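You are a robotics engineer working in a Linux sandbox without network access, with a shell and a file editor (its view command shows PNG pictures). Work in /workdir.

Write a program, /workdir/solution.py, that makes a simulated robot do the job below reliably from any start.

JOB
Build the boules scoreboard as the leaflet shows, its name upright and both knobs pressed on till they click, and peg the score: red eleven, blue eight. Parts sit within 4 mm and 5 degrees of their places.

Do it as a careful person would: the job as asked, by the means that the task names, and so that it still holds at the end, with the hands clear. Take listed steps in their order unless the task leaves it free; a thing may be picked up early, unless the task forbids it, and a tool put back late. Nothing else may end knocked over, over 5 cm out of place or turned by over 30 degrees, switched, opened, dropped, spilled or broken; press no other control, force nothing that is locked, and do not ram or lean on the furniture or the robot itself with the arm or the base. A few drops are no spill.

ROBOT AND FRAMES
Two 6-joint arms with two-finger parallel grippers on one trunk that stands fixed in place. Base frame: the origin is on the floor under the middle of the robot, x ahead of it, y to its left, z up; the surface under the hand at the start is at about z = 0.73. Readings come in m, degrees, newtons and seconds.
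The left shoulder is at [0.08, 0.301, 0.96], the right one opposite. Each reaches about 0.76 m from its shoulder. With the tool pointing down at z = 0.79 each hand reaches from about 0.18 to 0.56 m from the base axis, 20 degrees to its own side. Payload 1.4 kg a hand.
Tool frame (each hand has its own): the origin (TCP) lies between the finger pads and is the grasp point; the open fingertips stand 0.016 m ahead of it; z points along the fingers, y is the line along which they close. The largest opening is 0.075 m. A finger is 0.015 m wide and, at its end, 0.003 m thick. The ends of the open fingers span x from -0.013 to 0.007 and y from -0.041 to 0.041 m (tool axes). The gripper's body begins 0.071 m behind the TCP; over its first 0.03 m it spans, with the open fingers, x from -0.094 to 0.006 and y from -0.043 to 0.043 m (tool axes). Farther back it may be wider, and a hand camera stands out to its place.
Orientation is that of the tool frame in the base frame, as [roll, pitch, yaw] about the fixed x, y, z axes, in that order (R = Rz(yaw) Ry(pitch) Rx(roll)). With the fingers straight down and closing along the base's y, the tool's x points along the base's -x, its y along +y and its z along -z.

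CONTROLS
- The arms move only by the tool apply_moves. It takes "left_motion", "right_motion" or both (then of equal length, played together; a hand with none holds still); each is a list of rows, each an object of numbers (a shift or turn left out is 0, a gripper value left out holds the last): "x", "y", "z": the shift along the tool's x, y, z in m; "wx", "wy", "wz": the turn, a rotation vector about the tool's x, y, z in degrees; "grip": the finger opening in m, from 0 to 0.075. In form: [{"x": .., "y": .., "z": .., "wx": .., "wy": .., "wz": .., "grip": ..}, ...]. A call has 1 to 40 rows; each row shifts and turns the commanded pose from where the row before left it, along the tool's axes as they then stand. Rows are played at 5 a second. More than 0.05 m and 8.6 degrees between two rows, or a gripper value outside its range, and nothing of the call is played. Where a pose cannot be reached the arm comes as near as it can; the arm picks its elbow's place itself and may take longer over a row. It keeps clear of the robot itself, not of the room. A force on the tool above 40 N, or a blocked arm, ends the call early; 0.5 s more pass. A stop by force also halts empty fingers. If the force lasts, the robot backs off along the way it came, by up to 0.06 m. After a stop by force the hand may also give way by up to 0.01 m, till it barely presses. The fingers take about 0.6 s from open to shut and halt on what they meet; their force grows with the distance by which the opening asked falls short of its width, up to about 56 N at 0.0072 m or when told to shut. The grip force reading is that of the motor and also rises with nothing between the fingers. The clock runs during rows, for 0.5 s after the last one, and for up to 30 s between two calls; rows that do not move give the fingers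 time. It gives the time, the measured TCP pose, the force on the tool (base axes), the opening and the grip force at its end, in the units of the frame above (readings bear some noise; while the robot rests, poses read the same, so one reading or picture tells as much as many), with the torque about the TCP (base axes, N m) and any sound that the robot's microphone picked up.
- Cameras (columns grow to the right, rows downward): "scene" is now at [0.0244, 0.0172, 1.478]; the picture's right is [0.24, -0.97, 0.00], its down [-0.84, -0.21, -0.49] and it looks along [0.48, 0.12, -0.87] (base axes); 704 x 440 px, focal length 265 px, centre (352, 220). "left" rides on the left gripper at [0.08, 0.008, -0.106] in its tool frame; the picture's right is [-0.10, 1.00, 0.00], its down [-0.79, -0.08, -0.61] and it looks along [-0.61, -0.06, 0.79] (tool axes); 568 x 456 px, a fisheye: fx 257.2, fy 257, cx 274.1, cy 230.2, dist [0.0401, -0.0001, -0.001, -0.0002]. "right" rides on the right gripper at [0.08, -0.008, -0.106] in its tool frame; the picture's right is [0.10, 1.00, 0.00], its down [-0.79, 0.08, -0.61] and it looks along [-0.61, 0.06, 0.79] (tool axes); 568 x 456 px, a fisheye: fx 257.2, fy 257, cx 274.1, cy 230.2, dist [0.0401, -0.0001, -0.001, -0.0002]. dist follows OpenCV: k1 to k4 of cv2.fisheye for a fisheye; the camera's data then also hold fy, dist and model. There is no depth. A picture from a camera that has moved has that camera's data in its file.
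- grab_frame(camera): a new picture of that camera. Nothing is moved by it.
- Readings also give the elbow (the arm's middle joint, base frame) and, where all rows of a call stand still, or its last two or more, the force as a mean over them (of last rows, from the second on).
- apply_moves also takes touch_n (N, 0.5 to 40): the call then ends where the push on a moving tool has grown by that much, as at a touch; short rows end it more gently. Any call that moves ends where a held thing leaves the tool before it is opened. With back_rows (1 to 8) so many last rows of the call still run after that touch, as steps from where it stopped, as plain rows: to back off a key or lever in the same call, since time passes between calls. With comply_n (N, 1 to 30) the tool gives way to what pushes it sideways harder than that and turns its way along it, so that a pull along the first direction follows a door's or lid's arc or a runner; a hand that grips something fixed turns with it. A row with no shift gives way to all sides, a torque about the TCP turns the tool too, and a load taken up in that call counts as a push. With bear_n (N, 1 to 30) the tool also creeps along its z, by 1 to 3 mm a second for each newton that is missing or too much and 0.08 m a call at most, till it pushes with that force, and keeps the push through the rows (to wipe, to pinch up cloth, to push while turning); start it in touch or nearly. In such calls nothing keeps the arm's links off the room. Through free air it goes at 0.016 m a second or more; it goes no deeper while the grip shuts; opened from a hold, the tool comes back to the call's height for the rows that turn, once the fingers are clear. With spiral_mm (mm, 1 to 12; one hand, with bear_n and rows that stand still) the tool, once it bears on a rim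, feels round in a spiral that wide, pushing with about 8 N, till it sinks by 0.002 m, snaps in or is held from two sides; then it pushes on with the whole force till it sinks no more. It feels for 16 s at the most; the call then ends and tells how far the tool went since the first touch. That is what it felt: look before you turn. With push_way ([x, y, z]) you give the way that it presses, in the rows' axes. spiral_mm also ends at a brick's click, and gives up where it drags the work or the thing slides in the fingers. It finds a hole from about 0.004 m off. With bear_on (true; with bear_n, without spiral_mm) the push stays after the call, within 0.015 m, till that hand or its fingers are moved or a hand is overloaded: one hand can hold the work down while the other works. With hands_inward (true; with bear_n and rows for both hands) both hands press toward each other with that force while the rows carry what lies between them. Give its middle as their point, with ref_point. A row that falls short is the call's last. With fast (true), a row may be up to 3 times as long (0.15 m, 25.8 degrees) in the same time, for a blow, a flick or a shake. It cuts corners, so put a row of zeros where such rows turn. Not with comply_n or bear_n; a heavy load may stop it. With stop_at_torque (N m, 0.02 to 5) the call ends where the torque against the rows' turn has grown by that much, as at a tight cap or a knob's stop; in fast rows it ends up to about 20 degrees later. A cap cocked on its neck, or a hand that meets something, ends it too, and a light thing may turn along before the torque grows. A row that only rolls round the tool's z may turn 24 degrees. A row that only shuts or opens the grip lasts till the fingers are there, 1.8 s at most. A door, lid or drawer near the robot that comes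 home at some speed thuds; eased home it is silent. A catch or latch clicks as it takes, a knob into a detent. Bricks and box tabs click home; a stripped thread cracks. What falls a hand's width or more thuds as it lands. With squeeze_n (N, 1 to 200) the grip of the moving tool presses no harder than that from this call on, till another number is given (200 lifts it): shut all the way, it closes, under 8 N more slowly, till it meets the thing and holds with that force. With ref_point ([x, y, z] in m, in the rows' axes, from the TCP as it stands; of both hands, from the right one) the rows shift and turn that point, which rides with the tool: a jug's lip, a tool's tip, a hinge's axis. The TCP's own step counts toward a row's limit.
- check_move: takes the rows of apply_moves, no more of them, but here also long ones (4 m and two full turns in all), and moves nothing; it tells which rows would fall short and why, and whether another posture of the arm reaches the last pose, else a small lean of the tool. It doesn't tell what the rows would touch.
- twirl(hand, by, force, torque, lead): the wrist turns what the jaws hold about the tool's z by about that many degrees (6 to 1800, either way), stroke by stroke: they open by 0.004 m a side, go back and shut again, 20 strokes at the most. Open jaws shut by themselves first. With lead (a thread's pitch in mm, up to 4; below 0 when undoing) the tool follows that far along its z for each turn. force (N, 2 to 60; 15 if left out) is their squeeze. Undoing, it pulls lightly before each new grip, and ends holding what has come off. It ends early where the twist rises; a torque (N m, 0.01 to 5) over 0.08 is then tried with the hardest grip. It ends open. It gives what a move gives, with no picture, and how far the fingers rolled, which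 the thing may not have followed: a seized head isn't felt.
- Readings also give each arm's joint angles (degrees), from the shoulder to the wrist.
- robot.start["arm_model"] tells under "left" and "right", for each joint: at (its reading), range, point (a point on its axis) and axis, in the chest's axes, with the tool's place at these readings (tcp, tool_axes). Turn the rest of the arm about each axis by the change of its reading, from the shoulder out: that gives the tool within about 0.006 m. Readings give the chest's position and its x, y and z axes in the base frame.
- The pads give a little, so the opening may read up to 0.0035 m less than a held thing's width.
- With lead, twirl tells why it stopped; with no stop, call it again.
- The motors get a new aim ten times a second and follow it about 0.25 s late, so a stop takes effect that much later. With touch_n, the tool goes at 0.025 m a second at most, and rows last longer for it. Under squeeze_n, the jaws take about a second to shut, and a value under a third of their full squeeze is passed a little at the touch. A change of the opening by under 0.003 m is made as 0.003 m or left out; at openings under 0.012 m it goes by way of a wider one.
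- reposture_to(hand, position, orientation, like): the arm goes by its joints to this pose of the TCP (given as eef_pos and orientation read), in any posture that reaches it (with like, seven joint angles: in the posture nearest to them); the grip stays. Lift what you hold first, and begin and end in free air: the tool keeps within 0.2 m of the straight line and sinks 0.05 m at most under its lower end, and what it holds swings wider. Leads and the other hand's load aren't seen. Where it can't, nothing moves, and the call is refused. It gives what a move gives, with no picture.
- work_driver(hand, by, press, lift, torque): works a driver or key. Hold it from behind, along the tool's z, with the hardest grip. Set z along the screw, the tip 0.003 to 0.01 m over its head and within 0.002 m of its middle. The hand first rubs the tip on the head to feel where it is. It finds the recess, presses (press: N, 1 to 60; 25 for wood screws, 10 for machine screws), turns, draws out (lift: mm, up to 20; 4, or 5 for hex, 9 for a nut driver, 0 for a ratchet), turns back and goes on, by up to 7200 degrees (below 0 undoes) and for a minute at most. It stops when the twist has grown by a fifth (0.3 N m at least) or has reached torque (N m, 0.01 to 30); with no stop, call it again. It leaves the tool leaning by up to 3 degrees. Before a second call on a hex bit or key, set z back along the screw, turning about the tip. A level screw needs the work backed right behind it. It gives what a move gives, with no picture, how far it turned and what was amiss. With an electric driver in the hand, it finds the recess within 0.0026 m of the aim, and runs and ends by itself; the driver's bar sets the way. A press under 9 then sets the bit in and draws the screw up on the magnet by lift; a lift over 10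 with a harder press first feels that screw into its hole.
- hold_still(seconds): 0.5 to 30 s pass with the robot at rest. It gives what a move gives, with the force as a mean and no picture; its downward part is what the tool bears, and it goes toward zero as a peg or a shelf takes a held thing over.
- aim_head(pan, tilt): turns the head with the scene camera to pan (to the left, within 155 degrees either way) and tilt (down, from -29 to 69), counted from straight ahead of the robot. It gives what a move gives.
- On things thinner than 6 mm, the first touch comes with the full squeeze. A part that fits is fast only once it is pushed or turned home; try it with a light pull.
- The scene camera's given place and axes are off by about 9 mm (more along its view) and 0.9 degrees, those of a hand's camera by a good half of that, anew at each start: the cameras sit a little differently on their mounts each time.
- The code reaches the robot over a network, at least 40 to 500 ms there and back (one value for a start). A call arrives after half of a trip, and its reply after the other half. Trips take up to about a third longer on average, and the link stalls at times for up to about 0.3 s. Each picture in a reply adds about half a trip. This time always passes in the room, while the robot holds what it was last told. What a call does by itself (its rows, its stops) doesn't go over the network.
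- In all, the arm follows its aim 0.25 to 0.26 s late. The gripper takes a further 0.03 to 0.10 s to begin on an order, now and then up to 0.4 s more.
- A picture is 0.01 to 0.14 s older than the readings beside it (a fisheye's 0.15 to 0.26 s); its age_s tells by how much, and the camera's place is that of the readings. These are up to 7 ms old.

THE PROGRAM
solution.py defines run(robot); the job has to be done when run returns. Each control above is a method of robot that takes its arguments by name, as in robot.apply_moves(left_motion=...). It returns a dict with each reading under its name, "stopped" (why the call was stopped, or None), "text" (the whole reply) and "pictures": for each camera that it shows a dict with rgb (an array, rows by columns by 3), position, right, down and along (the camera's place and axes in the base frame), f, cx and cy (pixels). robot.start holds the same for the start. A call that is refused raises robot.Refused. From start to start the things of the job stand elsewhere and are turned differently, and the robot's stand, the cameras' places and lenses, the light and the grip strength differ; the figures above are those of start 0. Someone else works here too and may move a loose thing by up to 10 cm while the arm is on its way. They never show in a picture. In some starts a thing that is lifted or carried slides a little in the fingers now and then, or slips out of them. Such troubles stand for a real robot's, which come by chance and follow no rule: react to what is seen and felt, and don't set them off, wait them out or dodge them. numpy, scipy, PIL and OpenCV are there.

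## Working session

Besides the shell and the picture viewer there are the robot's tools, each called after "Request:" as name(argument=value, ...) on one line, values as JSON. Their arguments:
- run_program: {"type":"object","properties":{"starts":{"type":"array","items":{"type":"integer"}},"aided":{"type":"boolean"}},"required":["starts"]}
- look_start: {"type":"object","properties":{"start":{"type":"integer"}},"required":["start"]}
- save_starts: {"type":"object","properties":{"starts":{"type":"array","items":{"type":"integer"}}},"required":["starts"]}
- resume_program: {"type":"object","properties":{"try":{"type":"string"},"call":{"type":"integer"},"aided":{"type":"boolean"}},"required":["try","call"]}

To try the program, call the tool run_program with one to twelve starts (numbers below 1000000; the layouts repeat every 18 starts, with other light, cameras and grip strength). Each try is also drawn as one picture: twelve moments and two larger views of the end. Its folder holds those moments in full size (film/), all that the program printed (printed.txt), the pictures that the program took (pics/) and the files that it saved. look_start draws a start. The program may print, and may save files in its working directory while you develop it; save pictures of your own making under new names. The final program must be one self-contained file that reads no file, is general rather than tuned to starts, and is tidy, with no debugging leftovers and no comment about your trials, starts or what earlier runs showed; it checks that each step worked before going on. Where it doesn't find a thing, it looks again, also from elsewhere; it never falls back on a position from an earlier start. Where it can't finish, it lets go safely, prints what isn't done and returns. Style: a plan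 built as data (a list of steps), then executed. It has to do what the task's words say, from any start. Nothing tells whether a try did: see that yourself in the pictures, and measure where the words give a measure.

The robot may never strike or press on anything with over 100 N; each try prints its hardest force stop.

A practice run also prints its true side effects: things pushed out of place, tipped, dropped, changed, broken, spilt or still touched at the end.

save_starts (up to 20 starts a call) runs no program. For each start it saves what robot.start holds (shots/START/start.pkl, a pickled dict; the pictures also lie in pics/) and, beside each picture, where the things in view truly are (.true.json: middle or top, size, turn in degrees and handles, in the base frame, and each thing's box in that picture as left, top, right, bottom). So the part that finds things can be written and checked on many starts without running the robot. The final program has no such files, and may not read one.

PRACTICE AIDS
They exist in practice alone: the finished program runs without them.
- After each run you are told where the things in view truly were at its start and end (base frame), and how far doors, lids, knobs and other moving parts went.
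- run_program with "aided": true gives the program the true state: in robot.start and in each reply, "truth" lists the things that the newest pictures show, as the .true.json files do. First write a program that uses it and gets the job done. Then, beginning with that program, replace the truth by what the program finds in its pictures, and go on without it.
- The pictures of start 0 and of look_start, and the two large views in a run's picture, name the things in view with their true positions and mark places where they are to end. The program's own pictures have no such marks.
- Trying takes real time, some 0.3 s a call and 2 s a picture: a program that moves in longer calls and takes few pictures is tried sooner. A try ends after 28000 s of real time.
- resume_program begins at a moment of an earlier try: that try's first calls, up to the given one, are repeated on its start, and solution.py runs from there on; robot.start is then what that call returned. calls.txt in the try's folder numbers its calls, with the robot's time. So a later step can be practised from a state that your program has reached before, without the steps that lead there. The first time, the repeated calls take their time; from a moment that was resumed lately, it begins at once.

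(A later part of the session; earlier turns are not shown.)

```bash
cd /workdir; cat dev/trace.py dev/x1.py dev/f dev/tr; cat dev/tt.py; cat dev/w.py | head -120
```

```text
# ---- development only
import pickle, time, traceback, sys
np.set_printoptions(precision=2, suppress=True, linewidth=200)

class Logged:
    def __init__(self, robot):
        self._r, self._f = robot, open('log.pkl', 'wb')
        self.start, self.Refused, self.n, self.pics, self.clock, self.truth = robot.start, robot.Refused, 0, 0, 0.0, {}
        pickle.dump(('start', {}, robot.start), self._f)
    def note(self, *a):
        pickle.dump(('note', a, None), self._f); self._f.flush()
    def __getattr__(self, name):
        def call(**kw):
            self.n += 1
            try:
                r = getattr(self._r, name)(**kw)
            except self.Refused as e:
                pickle.dump((name, kw, {'refused': str(e)}), self._f); say('REFUSED', e)
                raise
            s = dict(r); self.clock = r.get('clock', self.clock)
            s['pictures'] = {c: dict(p, rgb=cv2.imencode('.png', np.asarray(p['rgb']))[1]) for c, p in r.get('pictures', {}).items()}
            if name != 'grab_frame': s.pop('truth', None)
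            else:
                th = r.get('truth') or []
                self.truth[kw['camera']] = th['things'] if isinstance(th, dict) else th
            pickle.dump((name, kw, s), self._f); self._f.flush()
            odd = [k + ': ' + str(v) for k, v in r.items() if 'joints allow' not in k and 'so far' not in k and not k.startswith(('left_', 'right_', 'chest', 'head')) and k not in ('text', 'pictures', 'truth', 'clock', 'stopped')]
            if name != 'grab_frame' and (odd or r['stopped']): say('REPLY', r['stopped'], odd)
            return r
        return call

LOG, DEPTH, TRACE, T0 = None, 0, None, time.time()
def say(*a):
    global TRACE
    TRACE = TRACE or open('trace.txt', 'w')
    print('%4d %4.0f %4.0f' % (LOG.n, LOG.clock, time.time() - T0), ' ' * DEPTH, *a, file=TRACE, flush=True)

def brief(a):
    if isinstance(a, Body): return a.name
    if isinstance(a, Arm): return a.hand
    if isinstance(a, Leg): return '%s grip %s z%s' % (a.arm.hand, (a.grip.pose[:3, 3] * 1e3).round(), a.grip.pose[:3, 2].round(2))
    if isinstance(a, Fitting): return '%s short %.0f strength %.0f' % (a.body.name, a.short * 1e3, a.arm.strength(a.arm.angles(a.aim(0.0))))
    if isinstance(a, (str, float, int, bool)): return str(a)
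    return ''

def traced(cls, name, after=None):
    f = getattr(cls, name)
    def g(self, *a, **k):
        global DEPTH
        if after is None: say(name, *[brief(x) for x in a], *['%s=%s' % (n, brief(v)) for n, v in k.items()])
        DEPTH += 1; n0 = LOG.n
        try:
            r = f(self, *a, **k)
        except Trouble as e:
            say('!', name, repr(e)); raise
        finally:
            DEPTH -= 1
        if after: after(self, r, LOG.n - n0, *a, **k)
        return r
    setattr(cls, name, g)

def snapshot(w):
    return dict(things={n: (b.pose, b.known, getattr(b.parent, 'name', None) if isinstance(b.parent, Body) else 'hand' if b.parent else None) for n, b in w.things.items()},
                cameras={n: c.pose for n, c in w.cameras.items()}, tools={a.hand: a.tool.pose for a in w.arms}, q={a.hand: a.q for a in w.arms})

def off_seat(job, body):
    if body.name not in SEATS or body.name == 'foot' or not job.table: return ''
    S = seat_pose(job.things, body.name); F = job.things['foot'].pose[:3, :3]
    if norm(S[:3, 3] - body.pose[:3, 3]) > 0.22: return ''
    P = min((body.pose @ t for t in body.kind.twins), key=lambda P: apart(P, S)[1])
    return '%s off %s rot %s' % (body.name, F.T @ (P[:3, 3] - S[:3, 3]) * 1e3, np.degrees(F.T @ untwist(P @ inv(S))[3:]))

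def after_look(job, views, n, *cams, target=None):
    w = job.world; LOG.note('look', cams, snapshot(w))
    short = lambda n: n[0] + n.split()[-1][:3] if ' ' in n else n[:4]
    say('look', ','.join(cams), ' '.join('%s %s' % (short(b.name), '/'.join('%.0f' % (100 * f.quality) + ('!' if f.surprise > 20 else '') for f in b.fits)) for b in w.known() if b.fits),
        *[off_seat(job, b) for b in w.known() if (b.parent and not isinstance(b.parent, Body)) or (b.seated and b.name not in job.placed)])

def after_settle(job, r, n, arm, pose, tolerance, way, point=(0, 0, 0)):
    say('settle', n, 'miss', ((apply(arm.tool.pose, point) - apply(pose, point)) * 1e3).round(1), 'deg %.2f' % apart(pose, arm.tool.pose)[1], 'trim', arm.trim.round(1))

FIT = None
def state(job, arm):
    f = FIT
    if f is None or f.arm is not arm or arm.load is not f.body: return ''
    R = f.home[:3, :3]; A = f.aim(0.0)
    return 'tip %s rot %s' % ((R.T @ (apply(arm.tool.pose, f.tip) - apply(A, f.tip)) * 1e3).round(1), np.degrees(R.T @ untwist(arm.tool.pose @ inv(A))[3:]).round(1))

def after_glide(job, r, n, arm, pose, pace=0.25):
    say('glide miss', ((arm.tool.pose[:3, 3] - pose[:3, 3]) * 1e3).round(1), 'deg %.1f' % apart(pose, arm.tool.pose)[1], state(job, arm))

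def after_stir(job, r, n, arm, pose, point, way, force, radius, sway=0):
    say('stir %.1fN r%.0f' % (force, radius * 1e3), state(job, arm))

def after_relax(job, r, n, arm, force=None):
    say('relax', state(job, arm))

def after_play(job, r, n, arm, *a, **k):
    if sys._getframe(2).f_code.co_name == 'press': say('push', state(job, arm), 'F', r[arm.hand + '_force'], 'lead', (arm.order - arm.joints.q).round(1))

_fit = Fitting.__init__
def _fit2(self, *a, **k):
    global FIT
    _fit(self, *a, **k); FIT = self
Fitting.__init__ = _fit2

def after_fingers(job, r, n, arm, gap, **k):
    say('fingers %.1f -> %.1f force %.0f' % (gap * 1e3, arm.gap * 1e3, r[arm.hand + '_gripper_force']))

def after_search(w, r, n, body, *a, **k):
    say('search', body.name, r, body.centre[:2] * 1e3 if r else '')

def world_state(w):
    M = w.kalman.members
    return dict(P=w.kalman.P.copy(), whites={n: w.whites.get(c) for n, c in w.cameras.items()}, loads=[(a.load and a.load.name, a.burden, a.grip) for a in w.arms], gaps=[a.gap for a in w.arms],
                members=[(m.values, m.way, m.q) if isinstance(m, Joints) else (M.index(m.parent) if m.parent else None, m.rel, getattr(m, 'known', None)) for m in M])
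EVENTS, LOOKING = [], False
def log_states():
    settle, look = Frame.settle, Job.look
    def settle2(self, parent, rel, covariance):
        if isinstance(self, Body) and not LOOKING and self.name != 'jaws':
            M = self.kalman.members; EVENTS.append((LOG.n, self.name, M.index(parent) if parent else None, rel, covariance))
        settle(self, parent, rel, covariance)
    def look2(job, *cams, **k):
        global LOOKING
        LOG.note('state', cams, dict(world_state(job.world), events=list(EVENTS), site=job.table and job.table.site, placed=set(job.placed), tumbled=[b.name for b in job.things.values() if b.tumbled])); EVENTS.clear(); LOOKING = True
        try: return look(job, *cams, **k)
        finally: LOOKING = False
    Frame.settle, Job.look = settle2, look2
def install():
    log_states()
    for n in ('survey', 'take', 'put', 'insert', 'enter', 'bring', 'release', 'observe', 'clear_site', 'find', 'withdraw', 'press', 'set_down', 'verify', 'inspect', 'lose', 'stand_down', 'place'):
        if hasattr(Job, n): traced(Job, n)
    traced(Job, 'look', after_look); traced(Job, 'settle', after_settle); traced(Job, 'glide', after_glide); traced(Job, 'fingers', after_fingers)
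    traced(Job, 'stir', after_stir); traced(Job, 'relax', after_relax); traced(Job, 'play', after_play)
    traced(World, 'search', after_search); traced(World, 'spot', lambda w, r, n, body, *a: say('spot', body.name, r))
    for s in PLAN: s.action = getattr(Job, s.action.__name__)
    traced(Table, 'choose_site', lambda t, r, n: say('site', t.site[:2, 3], heading(t.site[:3, 0])))

real_run = run
def run(robot):
    global LOG
    LOG = Logged(robot); install()
    try:
        experiment(LOG)
    except Exception:
        say(traceback.format_exc()); print(traceback.format_exc()[-300:])

def experiment(robot):
    real_run(robot)
#!/bin/bash
# f start from to keep
r=$(basename $(ls -d /workdir/runs/*_start$1 | tail -1))
L=1 /workdir/dev/tr $r $2 $3 | grep -v "! bring\|! place\|! play\|^[0-9]* place\|^[0-9]* bring\|push" | python -c "
import sys,re
keep='$4'.split(',')
for l in sys.stdin:
    if ' look ' in l: l=re.sub(r' ([a-z]{4}) [0-9!/]+',lambda m:m.group(0) if m.group(1) in keep else '',l)
    print(re.sub(' trim .*','',l.rstrip())[:${W:-130}])"
#!/bin/bash
# tr run from to ; L=1 keeps the fit lists
awk -v a=${2:-0} -v b=${3:-99999} '($1+0>=a && $1+0<=b)' /workdir/runs/$1/trace.txt | grep -v 'joints allow' | grep -v 'REPLY None ..stops so far' | sed -E 's/^ *([0-9]+) +[0-9]+ +[0-9]+ +/\1 /; s/\[ +/[/g; s/([0-9.]) +/\1 /g; s/ +\]/]/g; s/-0\. /0 /g; s/\. / /g; s/\.\]/]/g; s/glide miss/gl/; s/settle ([0-9]) miss/se\1/' | if [ -z "$L" ]; then sed -E '/ look /s/ [a-z]{4} [0-9!/]+//g; s/ trim .*//'; else cat; fi | cut -c1-${W:-200}
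"""tt.py run from to name... : truth of things in the foot's frame at each picture (only when changed)"""
from w import *
run=sys.argv[1]; run=run if '_' in run else os.path.basename(sorted(glob.glob('/workdir/runs/*_start%s'%run))[-1])
st,C,N=calls(run); last={}; F=None
for k in range(1,min(int(sys.argv[3])+1,len(C))):
    if C[k][0]!='grab_frame': continue
    th=C[k][2].get('truth') or []; th=th['things'] if isinstance(th,dict) else th
    for t in th:
        if t['name']=='scoreboard foot': F=shift(*t['centre'][:2],.73)@turn(Z,t['yaw']); fy=t['yaw']
    if k<int(sys.argv[2]): continue
    out=[]
    for t in th:
        if any(n in t['name'] for n in sys.argv[4:]):
            s=(tuple(t['centre']),t['yaw'])
            if s not in last.setdefault(t['name'],[])[-(2 if t['name'] in('ball knob','score peg') else 1):]:
                last[t['name']].append(s); p=np.array(t['centre']) if t['name']=='scoreboard foot' else apply(inv(F),t['centre'])
                out.append('%s %s y%.0f'%(t['name'].replace('score ',''),' '.join('%.0f'%v for v in p*1e3),t['yaw'] if t['name']=='scoreboard foot' else wrap(t['yaw']-fy)))
    if out: print(k,' | '.join(out))
import os
os.environ['OMP_NUM_THREADS']=os.environ['OPENBLAS_NUM_THREADS']='1'
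from lib import *
cv2.setNumThreads(1)
for f in sorted(glob.glob('/workdir/src/[a-z]_*.py')): exec(compile(open(f).read(),f,'exec'))
def lying(x,y,yaw,z,c,cx=0): return shift(x,y,z)@turn(Z,yaw)@turn(X,-90)@shift(x=-cx,z=-c)
def place(t):
    n=t['name']; x,y,z=t['centre']; yaw=t['yaw']
    if n=='red score post': return 'red',lying(x,y,yaw,.739,.0885,.003)
    if n=='blue score post': return 'blue',lying(x,y,yaw,.739,.0885,-.003)
    if n=='score peg': return 'peg',lying(x,y,yaw,.737,-.001)
    if 'leaflet' in n: return 'leaflet',shift(x,y,.73)@turn(Z,yaw)@shift(y=-.096)
    k={'scoreboard foot':'foot','name bar':'bar','ball knob':'knob','slate holder':'holder','slate':'slate','chalk stick':'chalk','jack ball':'jack'}.get(n)
    return k,shift(x,y,t['foot_top_z'][0]+.015*(k=='jack'))@turn(Z,yaw)
def overlay(v,bodies=None,sc=2,crop=None,up=True):
    im=cv2.resize(v.picture.rgb.astype(np.uint8),None,fx=sc,fy=sc,interpolation=cv2.INTER_CUBIC)
    for b in v.world.known() if bodies is None else bodies:
        M=inv(v.camera.pose)@b.pose; rows=v._outline(b,M)
        for a,c in zip(v.picture.project(apply(M,rows[:,:3])),rows[:,3]):
            cv2.circle(im,(int(((a[0]+0.5)*sc-0.5)*8),int(((a[1]+0.5)*sc-0.5)*8)),5,(0,255,0) if c else (0,255,255),-1,cv2.LINE_AA,3)
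    if crop: im=im[int(crop[1]*sc):int(crop[3]*sc),int(crop[0]*sc):int(crop[2]*sc)]
    return im[::-1,::-1].copy() if v.picture.bend is not None and up else im
class Stub:
    def __init__(s,start): s.start=start
def truth_world(i):
    start,P,T=survey(i); w=World(Stub(start)); free=dict(w.things)
    for t in sorted(T,key=lambda t:t['name']!='slate holder'):
        k,p=place(t); n=[n for n in free if PARTS[n]==k][0]; b=free.pop(n)
        if b.parent is None: w.lay(b,p,spread((1,1,.1),(.05,.05,.7)))
        b.known=True
    return w,P,T
def replay(i,hook):
    w,P,T=truth_world(i)
    for cam,p,r in P:
        for a in w.arms: a.read(r)
        v=View(w,w.cameras[cam],p); w.track(v); hook(w,cam,v)
    return w
def rect(v,T,xr,yr,res,step=0.02):
    xs=np.arange(xr[0],xr[1],res); ys=np.arange(yr[1],yr[0],-res)
    G=np.stack(list(np.meshgrid(xs,ys))+[np.zeros((len(ys),len(xs)))],-1)
    im=Image.fromarray(cv2.remap(v.picture.rgb,v.pixels(apply(T,G.reshape(-1,3))).reshape(len(ys),-1,2).astype(np.float32),None,cv2.INTER_CUBIC).clip(0,255).astype(np.uint8)); d=ImageDraw.Draw(im)
    for x in np.arange(np.ceil(xr[0]/step),xr[1]/step)*step:
        u=(x-xr[0])/res; d.text((u+1,0),'%d'%round(x*1000),fill=(255,0,255))
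        for y in np.arange(np.ceil(yr[0]/step),yr[1]/step)*step:
            t=(yr[1]-y)/res; d.line([u-2,t,u+2,t],fill=(0,255,0)); d.line([u,t-2,u,t+2],fill=(0,255,0))
    for y in np.arange(np.ceil(yr[0]/step),yr[1]/step)*step: d.text((0,(yr[1]-y)/res-5),'%d'%round(y*1000),fill=(255,0,255))
    return im
def ideal(i):
    w,P,T=truth_world(i)
    for arm in w.arms: arm.joints.values[:]=0; arm.tool.rel=np.eye(4); arm.joints.correct(0)
    for n in IN_HOLDER: w.things[n].known=True
    return w
STATES={}
def calls(run):
    """(n, name, kw, reply) and the last note before"""
    L=load(f'/workdir/runs/{run}/log.pkl'); out=[None]; notes={}
    for n,a,r in L[1:]:
        if n=='note': (STATES.setdefault(run,{}) if a[0]=='state' else notes)[len(out)-1]=a
        else: out.append((n,a,r))
    return L[0][2],out,notes
def joint_log(run,hand):
    st,C,_=calls(run); ch=Chain(st,hand); cmd=read_pose(st,hand); out={}
    for k,c in enumerate(C):
        if c is None or c[0] not in('apply_moves','hold_still') or 'refused' in c[2]: continue
        rows=c[1].get(hand+'_motion',[]); path=[]
        for row in rows:
            v=[row.get(n,0) for n in ('x','y','z','wx','wy','wz')]; cmd=cmd@twist(np.r_[v[:3],np.radians(v[3:])]); path.append(ch.angles(cmd))
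        if c[2]['stopped'] and rows: cmd=read_pose(c[2],hand)
        out[k]=dict(order=ch.angles(cmd),q=ch.angles(read_pose(c[2],hand)),rows=len(rows),path=path,t=c[2]['clock'],F=np.r_[c[2][hand+'_force'],c[2][hand+'_moment']],ja=c[2][hand+'_joint angles'])
    return ch,out
def pic(c):
    cam=c[1]['camera']; p=dict(c[2]['pictures'][cam]); p['rgb']=cv2.imdecode(p['rgb'],1); return p
def restore(run,k,cache={}):
    """world as after the look that ended with call k; views of that look"""
    if run not in cache: cache[run]=calls(run)
    st,C,N=cache[run]
    k=min(j for j in N if j>=k and N[j][0]=='look'); _,cams,S=N[k]
    class W0(World):
        def track(s,v): pass
    w=W0(Stub(st)); del W0.track
    last=[c[2] for c in C[1:k+1] if 'left_eef_pos' in c[2]][-1]
    for a in w.arms:
        a.read(last); a.joints.true=S['q'][a.hand]; a.tool.parent=None; a.tool.rel=S['tools'][a.hand]
    for n,c in w.cameras.items(): c.parent=None; c.rel=S['cameras'][n]
    for n,b in w.things.items(): b.parent=None; b.rel,b.known=S['things'][n][:2]
    return w,[View(w,w.cameras[c[1]['camera']],pic(c)) for c in C[k-len(cams)+1:k+1]]
def zoom(v,point,half=60,sc=4,lines=True,bodies=None):
    c=v.pixels(np.array([point]))[0]; H,W=v.picture.rgb.shape[:2]
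    x=int(np.clip(c[0],half,W-half)); y=int(np.clip(c[1],half,H-half))
    return overlay(v,bodies if lines else [],sc,(x-half,y-half,x+half,y+half))
class Replay:
    class Refused(Exception): pass
    def __init__(s,st,C): s.start,s.C,s.n=st,C,0
    def __getattr__(s,name):
        def call(**k):
            s.n+=1; c=s.C[s.n]; assert c[0]==name,(s.n,c[0],name)
            return dict(c[2],pictures={c[1]['camera']:pic(c)}) if name=='grab_frame' else c[2]
        return call
def revive(run,k,cache={}):
    """a Job as it was before the look that holds call k (or the next one); job.cams names that look's cameras"""
    if run not in cache: cache[run]=calls(run)
    st,C,N=cache[run]; SS=STATES[run]
    k=min(j for j in SS if j+1+len(SS[j][1])>=k); _,cams,S=SS[k]
    track=World.track; World.track=lambda s,v:None
    job=Job(World(Replay(st,C))); World.track=track; w=job.world; w.robot.n=k; job.cams=cams; M=w.kalman.members
    n=len(S['P']); 
    for m,d in zip(M,S['members']):
        if isinstance(m,Joints): m.values,m.way,m.q=d; m.terms=m._terms(m.q); m.correct(0.0)
        else:
            m.parent=None if d[0] is None else M[d[0]]; m.rel=d[1]
            if d[2] is not None: m.known=d[2]
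    w.kalman.P=S['P'].copy(); w.whites={w.cameras[n]:v for n,v in S['whites'].items() if v is not None}
    for a,(l,b,g),gap in zip(w.arms,S['loads'],S['gaps']): a.load,a.burden,a.grip,a.gap=(w.things[l] if l else None),b,g,gap
    job.placed=set(S.get('placed',()))
    for nm in S.get('tumbled',()): w.things[nm].tumbled=True
    if S['site'] is not None: job.table=Table(w,job.random); job.table.site=S['site']
    return job
def onward(job,run):
    """moves a revived job on to its next look; False at the end"""
    w=job.world; r=w.robot; SS=STATES[run]; later=[j for j in SS if j>=r.n]
```

```bash
cd /workdir; W=150 dev/f 53 540 600 chal; cd dev; python tt.py 53 380 620 chalk; cat c.py
```

```text
540 look left,right,scene
540 search chalk True [302.56 114.08]
540 take chalk right grip [0 -10 50] z[0 0.77 -0.64]
543 fingers 28.0 -> 27.8 force 0
546 look right chal 51
547 se1 [-0.4 2.6 -1.2] deg 0.22
549 look right chal 43
551 se2 [0 0.3 1.7] deg 0.25
552 gl [0.4 0.1 1.6] deg 0.2
553 gl [0.5 0.2 1.5] deg 0.3
554 gl [0.6 0.3 1.6] deg 0.1
555 gl [0.3 0.4 1.5] deg 0.1
556 fingers 0.0 -> 10.7 force 30
557 gl [0 -0.7 -5.3] deg 0.5
559 look right chal 45 chalk off [-96.99 -132.49 41.42] rot [-4.31 90 4.22]
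559 insert chalk short 0 strength 15
561 observe left
565 look left,right chal 58/33! chalk off [-1.64 -1.68 35.25
567 se2 [-1.1 -1.6 -1.2] deg 0.34
570 look left,right chal 42/39 chalk off [2.28 1.35 21.47] rot
573 se3 [-0.8 -1.3 -1.4] deg 0.12
574 gl [0.2 0.1 -3.3] deg 0.3 tip [-0.5 0 12.7] rot [-0.1 0.2 0]
574 enter chalk short 0 strength 15
575 gl [1.3 0.8 4.7] deg 0.5 tip [-1.6 1.1 6.8] rot [0.4 0.3 0]
576 gl [1.7 0.2 9] deg 1.2 tip [-0.9 2.4 5.9] rot [1.1 -0.1 0.5]
577 stir 1.5N r1 tip [1.7 -0.2 6.3] rot [0.5 -0.5 0.4]
578 stir 2.0N r1 tip [1.1 0.2 6.6] rot [0.1 -0.2 0.3]
579 stir 2.5N r1 tip [1.7 0.4 6.2] rot [0.1 -0.5 0.2]
582 look left,right chal 44 chalk off [1.58 2.81 6.23] rot [1.09 -
583 relax tip [1.6 3.1 6.7] rot [1.2 -0.6 0.3]
583 release right
584 fingers 26.7 -> 26.7 force 0
585 gl [2.4 -2.2 -0.2] deg 0.4
585 verify chalk
588 look left,right chal 29/22 chalk off [0 0 6
588 spot chalk True
588 observe left   thing=chalk
591 look left,right chal 41/26 chalk off [-1.13
591 spot chalk False
591 observe right   thing=chalk
595 look left,right chal 38/4 chalk off [-1.13 1.74 22.13] r
595 spot chalk True
595 take jack right grip [0 0 8] z[0 0 -1]
597 fingers 46.0 -> 45.5 force 0
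383 chalk stick 29 -21 83 y15
388 chalk stick 24 -28 64 y15
396 chalk stick 25 -27 52 y15
402 chalk stick 25 -27 46 y15
408 chalk stick 24 -27 44 y15
414 chalk stick 26 -27 37 y16
419 chalk stick 25 -27 45 y15
432 chalk stick 25 -27 37 y16
439 chalk stick 25 -25 46 y15
445 chalk stick 25 -25 50 y16
455 chalk stick 34 -23 56 y14
460 chalk stick 48 -18 82 y11
465 chalk stick -259 -38 51 y44
473 chalk stick -268 -29 6 y26
491 chalk stick -267 -33 35 y25
495 chalk stick -33 -155 34 y-84
505 chalk stick -36 -154 6 y-85
559 chalk stick -35 -153 31 y-85
564 chalk stick 26 -11 80 y16
569 chalk stick 30 -9 71 y16
581 chalk stick 29 -9 56 y16
587 chalk stick 28 -8 56 y16
"""c.py half run:k:name ... tiles of plain/overlay crops (run = start number in the newest batch unless NNN_K)"""
from w import *
half=int(sys.argv[1]); T=[]; S=int(os.environ.get('S',240))
def runname(r):
    if '_' in r: a,b=r.split('_'); return '%03d_start%s'%(int(a),b)
    return os.path.basename(sorted(glob.glob('/workdir/runs/*_start%s'%r))[-1])
for a in sys.argv[2:]:
    r,ks,name=a.split(':'); run=runname(r)
    name=[n for n in PARTS if (n[0]+n.split()[-1][:3] if ' ' in n else n[:4])==name or n==name][0]
    for k in ks.split(','):
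        w,V=restore(run,int(k)); b=w.things[name]
        for v in V:
            if v.picture.bend is None and not os.environ.get('SCENE'): continue
            if not v.picture.shows(v.pixels(np.array([b.centre])))[0]: continue
            ims=[cv2.resize(zoom(v,b.centre,half,S/2/half,l),(S,S)) for l in (False,True)]
            cv2.putText(ims[0],r+':'+k,(3,14),0,0.5,(255,0,255),1); T.append(np.hstack(ims))
n=int(os.environ.get('N',4))
while len(T)%n and len(T)>n: T.append(T[0]*0)
Image.fromarray(np.vstack([np.hstack(T[i:i+n]) for i in range(0,len(T),n)])).save('/workdir/pics/a.png')
```

```bash
cd /workdir/dev; N=3 python c.py 50 53:559,565,570,582,588,591,595:chal
```

```text
(no output)
```

View /workdir/pics/a.png

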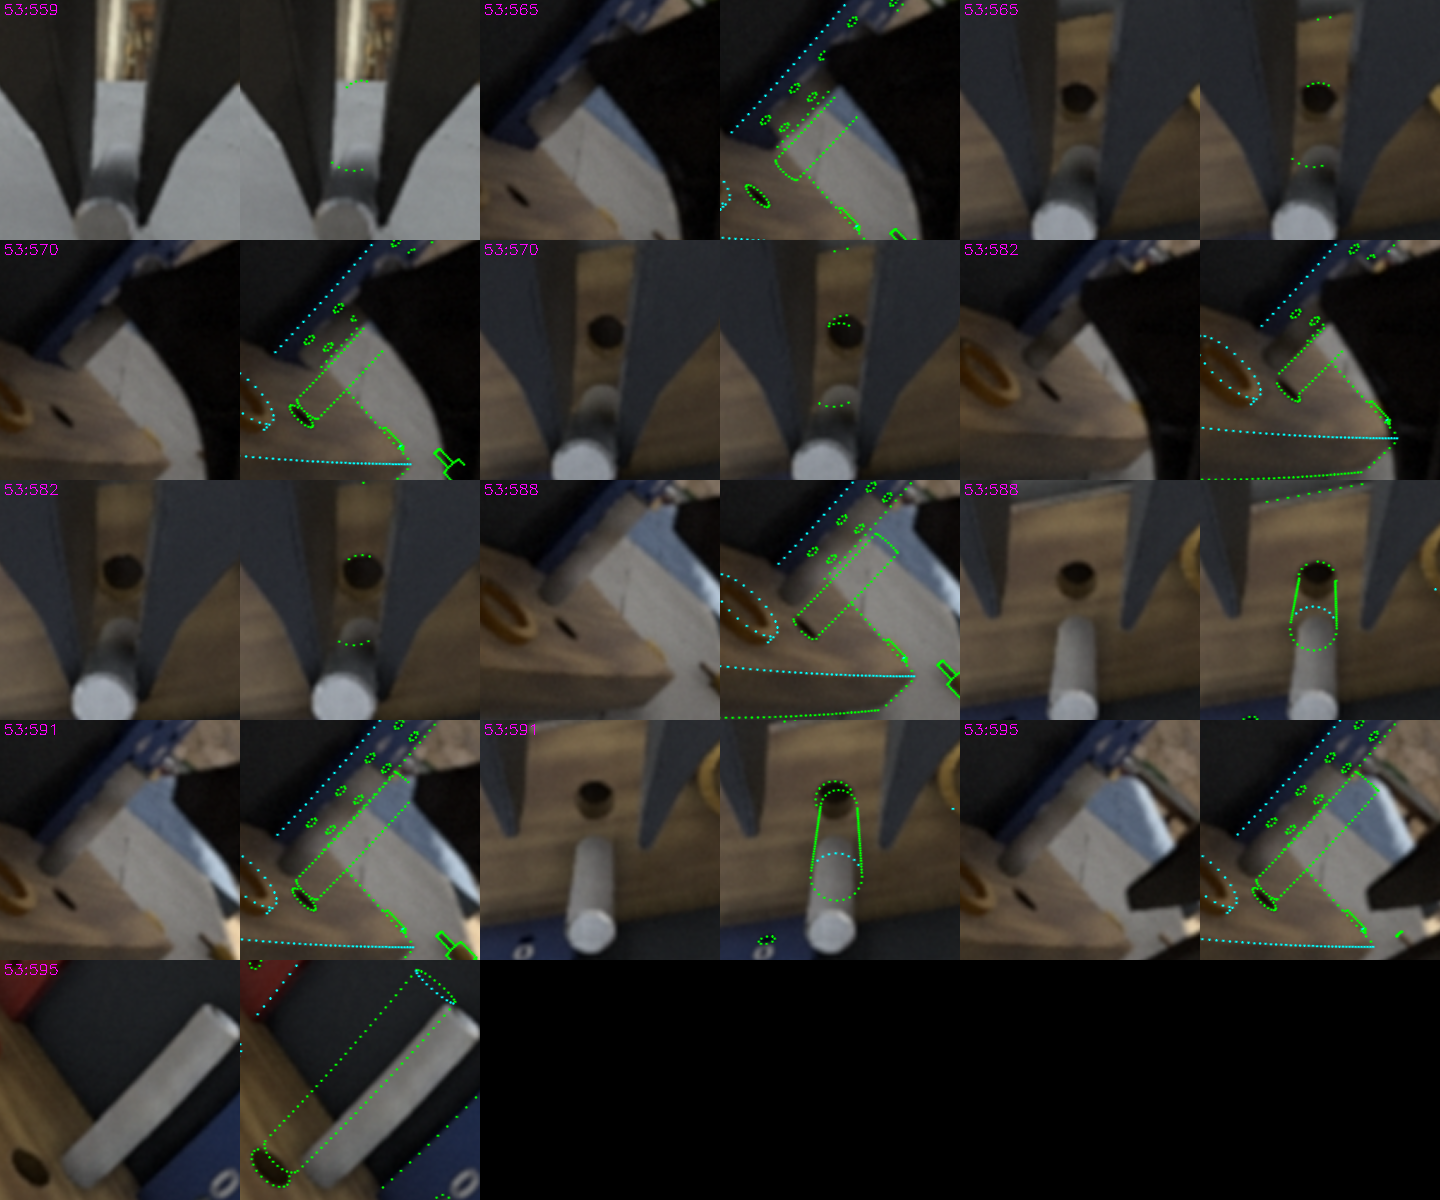

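```bash
cd /workdir; cat src/c_picture.py; sed -n 120,200p dev/w.py; cd runs; for p in chal jack slat nbar; do echo == $p; for r in 01[678]*; do awk -v p=$p -v r=$r '/ verify /{v=($5 ~ substr(p,length(p)-2)) || ($6 ~ substr(p,length(p)-2))} / take | inspect/{v=0} v&&/ look /{for(i=1;i<NF;i++) if($i==p) printf "%s ", $(i+1)} END{printf "| "}' $r/trace.txt; done; echo; done
```

```text
# ---------------------------------------------------------------- pictures

# A stuff's colour against the table's: hue and its spread in degrees, least and usual saturation.
COLOURS = {"wood": (39, 12, 0.1, 0.32), "red": (2, 11, 0.25, 0.6), "blue": (-141, 20, 0.2, 0.5),
           "yellow": (53, 7, 0.35, 0.7), "orange": (27, 6, 0.5, 0.8), "brown": (27, 14, 0.06, 0.2)}
SHADES = {"hole": -2.5, "dark": -2.5, "steel": -3.0, "white": 5.0}
CONTRARY = {"hole": 0.0, "white": 0.7, "steel": 1.0}     # the weight of an edge whose shades run the wrong way
STEEL = CUES.index("steel")      # it mirrors the table, so only the sharpness of its rim tells it from its shadow


def ramp(value, low, high):
    return np.clip((value - low) / (high - low), 0, 1)


def sample(image, pixels):
    pixels = np.ascontiguousarray(pixels, np.float32)
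    return cv2.remap(image, pixels, None, cv2.INTER_LINEAR, borderMode=cv2.BORDER_REPLICATE)


class Picture:
    """One picture with its lens, and maps of how much each pixel looks like each stuff."""

    def __init__(self, data):
        self.rgb = np.asarray(data["rgb"], np.float32)[..., :3]
        self.size = np.array(self.rgb.shape[1::-1])
        self.f = np.array([data["f"], data.get("fy", data["f"])], float)
        self.centre = np.array([data["cx"], data["cy"]], float)
        self.bend = np.r_[data["dist"][::-1], 1.0] if data.get("model") == "fisheye" else None
        self.given = frame([data["right"], data["down"], data["along"]], data["position"])
        self.tone = np.log(cv2.GaussianBlur(self.rgb, (0, 0), 0.6) + 12)
        self.white = np.zeros(3, np.float32)
        self.maps = {}

    def project(self, points):
        r = np.maximum(np.hypot(points[..., 0], points[..., 1]), 1e-9)
        t = np.minimum(np.arctan2(r, points[..., 2]), 1.5)
        out = np.tan(t) if self.bend is None else t * np.polyval(self.bend, t * t)
        return points[..., :2] * (out / r)[..., None] * self.f + self.centre

    def shows(self, pixels):
        inside = ((pixels > 3) & (pixels < self.size - 4)).all(-1)
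        return inside if self.bend is None else inside & (norm(pixels - self.centre, axis=-1) < 275)

    def balance(self, table_pixels):
        """Takes the table's colour for grey."""
        self.white = np.median(sample(self.tone, table_pixels[None])[0], axis=0)

    def likeness(self, cue):
        if cue not in self.maps:
            tone = self.tone - self.white
            a, b = tone[..., 0] - (tone[..., 1] + tone[..., 2]) / 2, (tone[..., 1] - tone[..., 2]) * math.sqrt(0.75)
            if cue in COLOURS:
                hue, spread, least, usual = COLOURS[cue]
                off = wrap(np.degrees(np.arctan2(b, a)) - hue)
                like = ramp(np.hypot(a, b), least, usual) * ramp(np.abs(off), 2 * spread, spread)
            elif cue == "plain":
                like = ramp(np.hypot(a, b), 0.25, 0.12) * ramp(tone.max(-1), -1.3, -0.9)
            else:
                like = SHADES[cue] * (tone.min(-1) if cue == "white" else tone.max(-1))
            self.maps[cue] = like.astype(np.float32)
        return self.maps[cue]

    def _window(self, image, pixels, margin):
        """The part of a map round some pixels, and their places in it."""
        low = np.clip([pixels[..., k].min() - margin for k in (0, 1)], 0, self.size - 8).astype(int)
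        high = np.clip([pixels[..., k].max() + margin + 1 for k in (0, 1)], low + 8, self.size).astype(int)
        return image[low[1]:high[1], low[0]:high[0]], pixels - low

    def _slopes(self, cue, blur, pixels):
        """Steps across a blurred map at some pixels; without a cue, the tensor of the colours' steps."""
        window, pixels = self._window(self.likeness(cue) if cue else self.tone, pixels, 4 * blur + 2)
        image = cv2.GaussianBlur(window, (0, 0), blur) * (blur / 3)
        x, y = cv2.Sobel(image, -1, 1, 0), cv2.Sobel(image, -1, 0, 1)
        steps = [x, y] if cue else [cv2.transform(product, np.full((1, 3), 1 / 3)) for product in (x * x, x * y, y * y)]
        return np.moveaxis(sample(cv2.merge(steps), pixels), -1, 0)

    def _grain(self, blur, pixels):
        """The direction of the sharp edges near some pixels, as the cosine and sine of twice its angle."""
        window, pixels = self._window(self.tone, pixels, 4 * blur + 6)
        fine = window.mean(-1) - cv2.GaussianBlur(window.mean(-1), (0, 0), 2)
        x, y = cv2.Sobel(fine, -1, 1, 0), cv2.Sobel(fine, -1, 0, 1)
        grain = np.dstack([x * x - y * y, 2 * x * y]) / (x * x + y * y + 0.025)[..., None]
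        return np.moveaxis(sample(cv2.GaussianBlur(grain, (0, 0), 0.7 * blur), pixels), -1, 0)

    def evidence(self, pixels, normals, cues, blur):
        """How well blurred edges fit each of many outlines, point by point."""
        nx, ny = normals.T.astype(np.float32)
        if STEEL in cues:
            cosine, sine = self._grain(blur, pixels)
            return cosine * (nx * nx - ny * ny) + 2 * sine * nx * ny
        xx, xy, yy = self._slopes(None, blur, pixels)
        across = np.maximum(xx * nx * nx + 2 * xy * nx * ny + yy * ny * ny, 0)
        score = 0.4 * np.tanh((np.sqrt(across) - np.sqrt(np.maximum(xx + yy - across, 0))) / 0.25)
        for cue in set(cues) - {0}:
            k = cues == cue
            x, y = self._slopes(CUES[cue], blur, pixels[:, k])
            score[:, k] += 0.6 * np.tanh(-(x * nx[k] + y * ny[k]) / 0.7)
        return score

    def peaks(self, pixels, normals, cues, reach):
        """Edges near points, along their normals: offsets in pixels, and weights that are 0 where there is none."""
        s = span(reach + 2, 0.5)
        along = normals[:, ::-1] * (-1, 1)
        line = pixels[:, None] + s[:, None] * normals[:, None]
        profile = sum(cv2.remap(self.rgb, (line + a * along[:, None]).astype(np.float32), None, cv2.INTER_CUBIC,
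                                borderMode=cv2.BORDER_REPLICATE) for a in (-1.2, 0, 1.2)) / 3
        slope = norm(profile[:, 5:-3] - profile[:, 3:-5], axis=-1)
        a, b, c = slope[:, :-2], slope[:, 1:-1], slope[:, 2:]
        offsets = s[5:-5] + 0.25 * (a - c) / np.minimum(a - 2 * b + c, -1e-6)
        tone = np.log(np.maximum(profile, 0) + 12)
        short, long = tone[:, 7:-3] - tone[:, 3:-7], tone[:, 10:] - tone[:, :-10]
        sharpness = ((5 * short - 2 * long) / 3 * unit(short)).sum(-1)
        weights = ((b > a) & (b >= c)) * (ramp(sharpness, 0.05, 0.15) if STEEL in cues else ramp(norm(short, axis=-1), 0.05, 0.25))
        for cue in set(cues) - {0}:
            k = cues == cue
            like = sample(self.likeness(CUES[cue]), line[k])
            step = like[:, 1:-9] - like[:, 9:-1]
            weights[k] *= np.clip(1.5 * step + (0.1 if CUES[cue] == "hole" else 0.4), CONTRARY.get(CUES[cue], 0.25), 1)
        return np.where(weights > 0, offsets, 0), weights
    w=job.world; r=w.robot; SS=STATES[run]; later=[j for j in SS if j>=r.n]
    if not later: return False
    k=min(later); _,job.cams,S=SS[k]; M=w.kalman.members; ev=list(S['events'])
    while True:
        while ev and ev[0][0]<=r.n:
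            _,name,par,rel,cov=ev.pop(0); w.things[name].settle(None if par is None else M[par],rel,cov)
        if r.n>=k: break
        r.n+=1; rep=r.C[r.n][2]
        if 'left_eef_pos' in rep:
            for a in w.arms: a.read(rep)
    for m,d in zip(M,S['members']):
        if isinstance(m,Body): m.known=d[2]
    for a,(l,b,g) in zip(w.arms,S['loads']): a.load,a.burden,a.grip=(w.things[l] if l else None),b,g
    return True
def verbose():
    f=World._follow
    def g(s,v,b):
        n=len(b.fits); P=b.pose; c=v.camera.pose; f(s,v,b)
        if len(b.fits)>n:
            t=b.fits[-1]; print('  %-11s q %.2f len %3.0f surprise %4.1f shift'%(b.name,t.quality,t.length,t.surprise),(P[:3,:3]@t.shift[:3]*1e3).round(1),np.degrees(P[:3,:3]@t.shift[3:]).round(1),'cam moved',((v.camera.pose-c)[:3,3]*1e3).round(1))
    World._follow=g
== chal
106 | 83/95 | | 87/82 | | 38/92 | 68/67 | | | 84/110 | 60/76 52/77 49/75 68/89 | 75/86 | 82/85 | 82/69 | 91 | | 80/79 | | 80/84 | 56/88 | 89 | 88/64 | 84/63 | 67/65 73/64 66/85 | 78/74 | 85/79 | 85/91 | 29/22 41/26 38/4 | 79/70 | | 82 | 85/62 | 67/73 | | 
== jack
79/64 off | 79/72 off | | 56/61 off | | 71/71 off | 65/66 off | | | 62/73 off | 72/63 off | 72/70 off | 72/85 off | 78 off | 85 off | | 56/85 off | | 80 off | 73/83 off | 72/83 off | 68/59 off | 66 off | 78/70 off | 62/69 off | 72/70 off | 65/68 off | 61/92 off | 77/72 off | | 85 off | 79/69 off | 68/70 off | | 
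== slat
77 | | 83 | 89 | | 89 | 57!/44 | 90 | 31! | 53 | 3 90/37 | 80 | 77 | 83 | 85 | 93 | 90 | 68 | 53 | 71! | 22/86! | 92 | 78 | 47!/66 | 8 11/23! | 75 | 4 14/66 | 43! | 85! | 40/66 25/62 68/57 53/54 45/28 26/67 66/17 | 74 | 0 79/61 72/77 94 | 74 | 0 69 65/72 | 
== nbar
69/88 | 87/84 | 73/85 | 76/72 | | 73/66 82/80 | 62/60 | 80/74 | 70/75 | 79/65 | 62/83 | 65/84 | 79/80 | 92/74 | 71/76 | 82/79 | 80/86 | 86/85 | 82/83 | 71/86 | 71/79 | 77/90 | 77/80 | 66/66 | 75/81 | 70/86 | 85/81 | 78/73 | 71/77 | | 81/88 | 77/83 | 72/79 | | 
```

```bash
cd /workdir/runs; for p in fpeg speg rpos bpos; do echo == $p; for r in 01[678]*; do awk -v p=$p -v r=$r '/ verify /{v=(substr($5,1,1) substr($6,1,3)==p)} / take | inspect/{v=0} v&&/ look /{for(i=1;i<NF;i++) if($i==p) printf "%s ", $(i+1)} END{printf "| "}' $r/trace.txt; done; echo; done; echo; for r in 01[78]*; do echo $r $(grep " look " $r/trace.txt | tail -1 | cut -c16- | sed 's/hold [0-9/!]*//; s/leaf [0-9/!]*//;s/foot [0-9/!]*//; s/look [a-z,]*//'); done
```

```text
== fpeg
| 83 85 87 74 | | 85/70 76/71 | | 51!/83 76/82 73/78 83 81 | 89 74 80 77 65/63 85 | | | 83/65 84/78 90/78 92 | 68/76 | 73/64 | 69/81 | 79 88 87/74 86 80 | 72 | | 79/77 | | 77/76 | 60/75 | 73 | 94 89 | 72 | 64/79 | 68/75 | 72 | 67/63 77/68 79/54 73 | 75 | 69/43 | | 74 | 78 94 | 71/84 | | 
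== speg
| 88/78 63/74 70/79 77 78/87 | | 73/74 | | 65/90 | | | | 74 | 64/70 76/76 76/76 82 82 | 80/62 | 85/79 | 83/78 | 66 | | 63/62 | | 64/75 | 68/72 75/76 75/72 73 | 75/74 | 65/62 | 68 | | 74/81 74/80 78/82 70 | 82/74 | 76/80 | 66/65 | 79/77 81/77 87/81 82 | | 86 | 78 | 84/72 | | 
== rpos
79/75 | 69/78 | 68/76 | 73/85 | | 68/81 | 70/82 | 67/87 | 59/90 | 69/73 | 70 | 66/82 | 74/70 | 63/67! | 66 | 65/79 | 73/74 | 80/69 | 71/91 | 61 | 69 | 70/89 | 67/84 | 80/80 | 71/75 | 73 | 67/85 | 68/77 | 68/70 | 66/87 | 70 | 65/82 | 69/62 | 70/82 | 
== bpos
67/68 | 70/74 | 81/87 | 64 | | 69/89 | 64/82 | 72/88 | 63/74 | 80/81 | 75 | 60/42 | 84/75 | 72/90 | 72 | 68/56 | 77/62 | 79/72 | 84/61 | 72 | 65 | 71/84 | 61/78 | 74/74 | 78/86 | 74 | 70/87 | 75/76 | 69/66 | 76/80 | 75 | 76/88 | 80/47 | 68/62 | 

017_start36 rpos 82/80 bpos 90/82 nbar 75/61 slat 80/86 jack 83/81 chal 87/85 fkno 87 skno 93/77 fpeg 78/75 speg 70/69
017_start38 rpos 89/85 bpos 86/91 nbar 62/77 slat 79 jack 86/86 chal 88/77 skno 96/86 fpeg 89/75 speg 90/90
017_start39 rpos 90/90 bpos 92/88 nbar 56/72/72 slat 75 jack 84/86 chal 85/79/78 fkno 89 skno 58/86 fpeg 79/62 speg 76/75
017_start40 rpos 64 bpos 70/91 nbar 71/82/67 slat 86 jack 83/68 chal 80/73 fkno 58 skno 58/83 fpeg 63/69 speg 69/66
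017_start41 rpos 78/69 bpos 90/84/45 nbar 78/73/73 slat 83/86 jack 85/80 chal 88/83 fkno 53/26 skno 66/57/88 fpeg 67/68 speg 81/74
017_start42 skno 49
017_start43 rpos 86/75 bpos 80/88 nbar 60/85 jack 87/85 chal 89/81 fkno 92 skno 50 fpeg 60/64 speg 72/84
017_start45 rpos 89/85 bpos 88/92/48 nbar 71/78/73 slat 82 jack 80/70 chal 58/61 fkno 58/63 fpeg 63 speg 75
017_start47 rpos 88/86 bpos 83/90 nbar 59/74 jack 82/79 chal 89/84 fkno 101 skno 51/81 fpeg 81/76 speg 84/77
017_start48 rpos 85/79 bpos 25/67 nbar 75/67 slat 80 jack 85/82 chal 90/84 fkno 97/80 skno 90 fpeg 71/74 speg 63/69
017_start50 rpos 89/85 bpos 89/87 nbar 76/52 slat 85/73 jack 82/78/81 chal 85/75 fkno 62/83 skno 76/87 fpeg 71/71 speg 76/79
017_start51 rpos 72/88 bpos 82/86 nbar 59/81/49 slat 77 jack 57/61 chal 60/88 fkno 87/78/77 skno 57 fpeg 75/65 speg 75/88
018_start37 rpos 86/83/69 bpos 88/77/82 nbar 72/81/76 slat 88 jack 86 chal 83 fkno 79/70 skno 75/75/84 fpeg 75 speg 83
018_start44 rpos 77/41 bpos 86/87 nbar 69/82 slat 88/76 jack 82/71 chal 78/79 fkno 89 skno 71/88 fpeg 64/79 first peg off [-0.92 -0.6 -0.62] rot [0.58 0. 0.31]
018_start46 rpos 89/75 bpos 94/90 nbar 70/78 slat 80/86 jack 83/81 chal 84/85 skno 78/75 speg 85/85
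018_start49 rpos 91/80 bpos 89/82/51 nbar 70/80/81 slat 53/29/49 jack 83/81 chal 90/88/53 fkno 78/65 skno 77/77 fpeg 70 speg 82/86/77
018_start52 rpos 82/88 bpos 81/79 nbar 66/77 jack 83/88 chal 89/87 skno 70 fpeg 82 speg 74/91
018_start53 rpos 82/81 bpos 80/79 nbar 59/51 jack 85/81 chal 56/32 fkno 75 skno 71 fpeg 71/65 speg 74/81
018_start56 rpos 72/83 bpos 67/89 nbar 78/77 slat 67/42 jack 87/87 chal 88/79 fkno 81/55 skno 67 fpeg 24/84 speg 71/78
018_start58 rpos 9 nbar 92 slat 55 jack 75 chal 74
018_start59 rpos 86/87 bpos 90/83 nbar 67/67/58 slat 80 jack 83/77 chal 88/82 fkno 60 skno 81/77/63 fpeg 84 speg 85/67
018_start60 rpos 86/73 bpos 71/89 nbar 86/85 slat 68/76 jack 83/72 chal 88/88 fkno 85 skno 84/92 fpeg 84/75 speg 65/88
018_start63 rpos 81/77 bpos 86/80 nbar 69/77 jack 79/73 chal 83/76 skno 75 fpeg 74/75 speg 75/85
018_start65 rpos 1 bpos 0 nbar 1 jack 75 chal 70 skno 78
```

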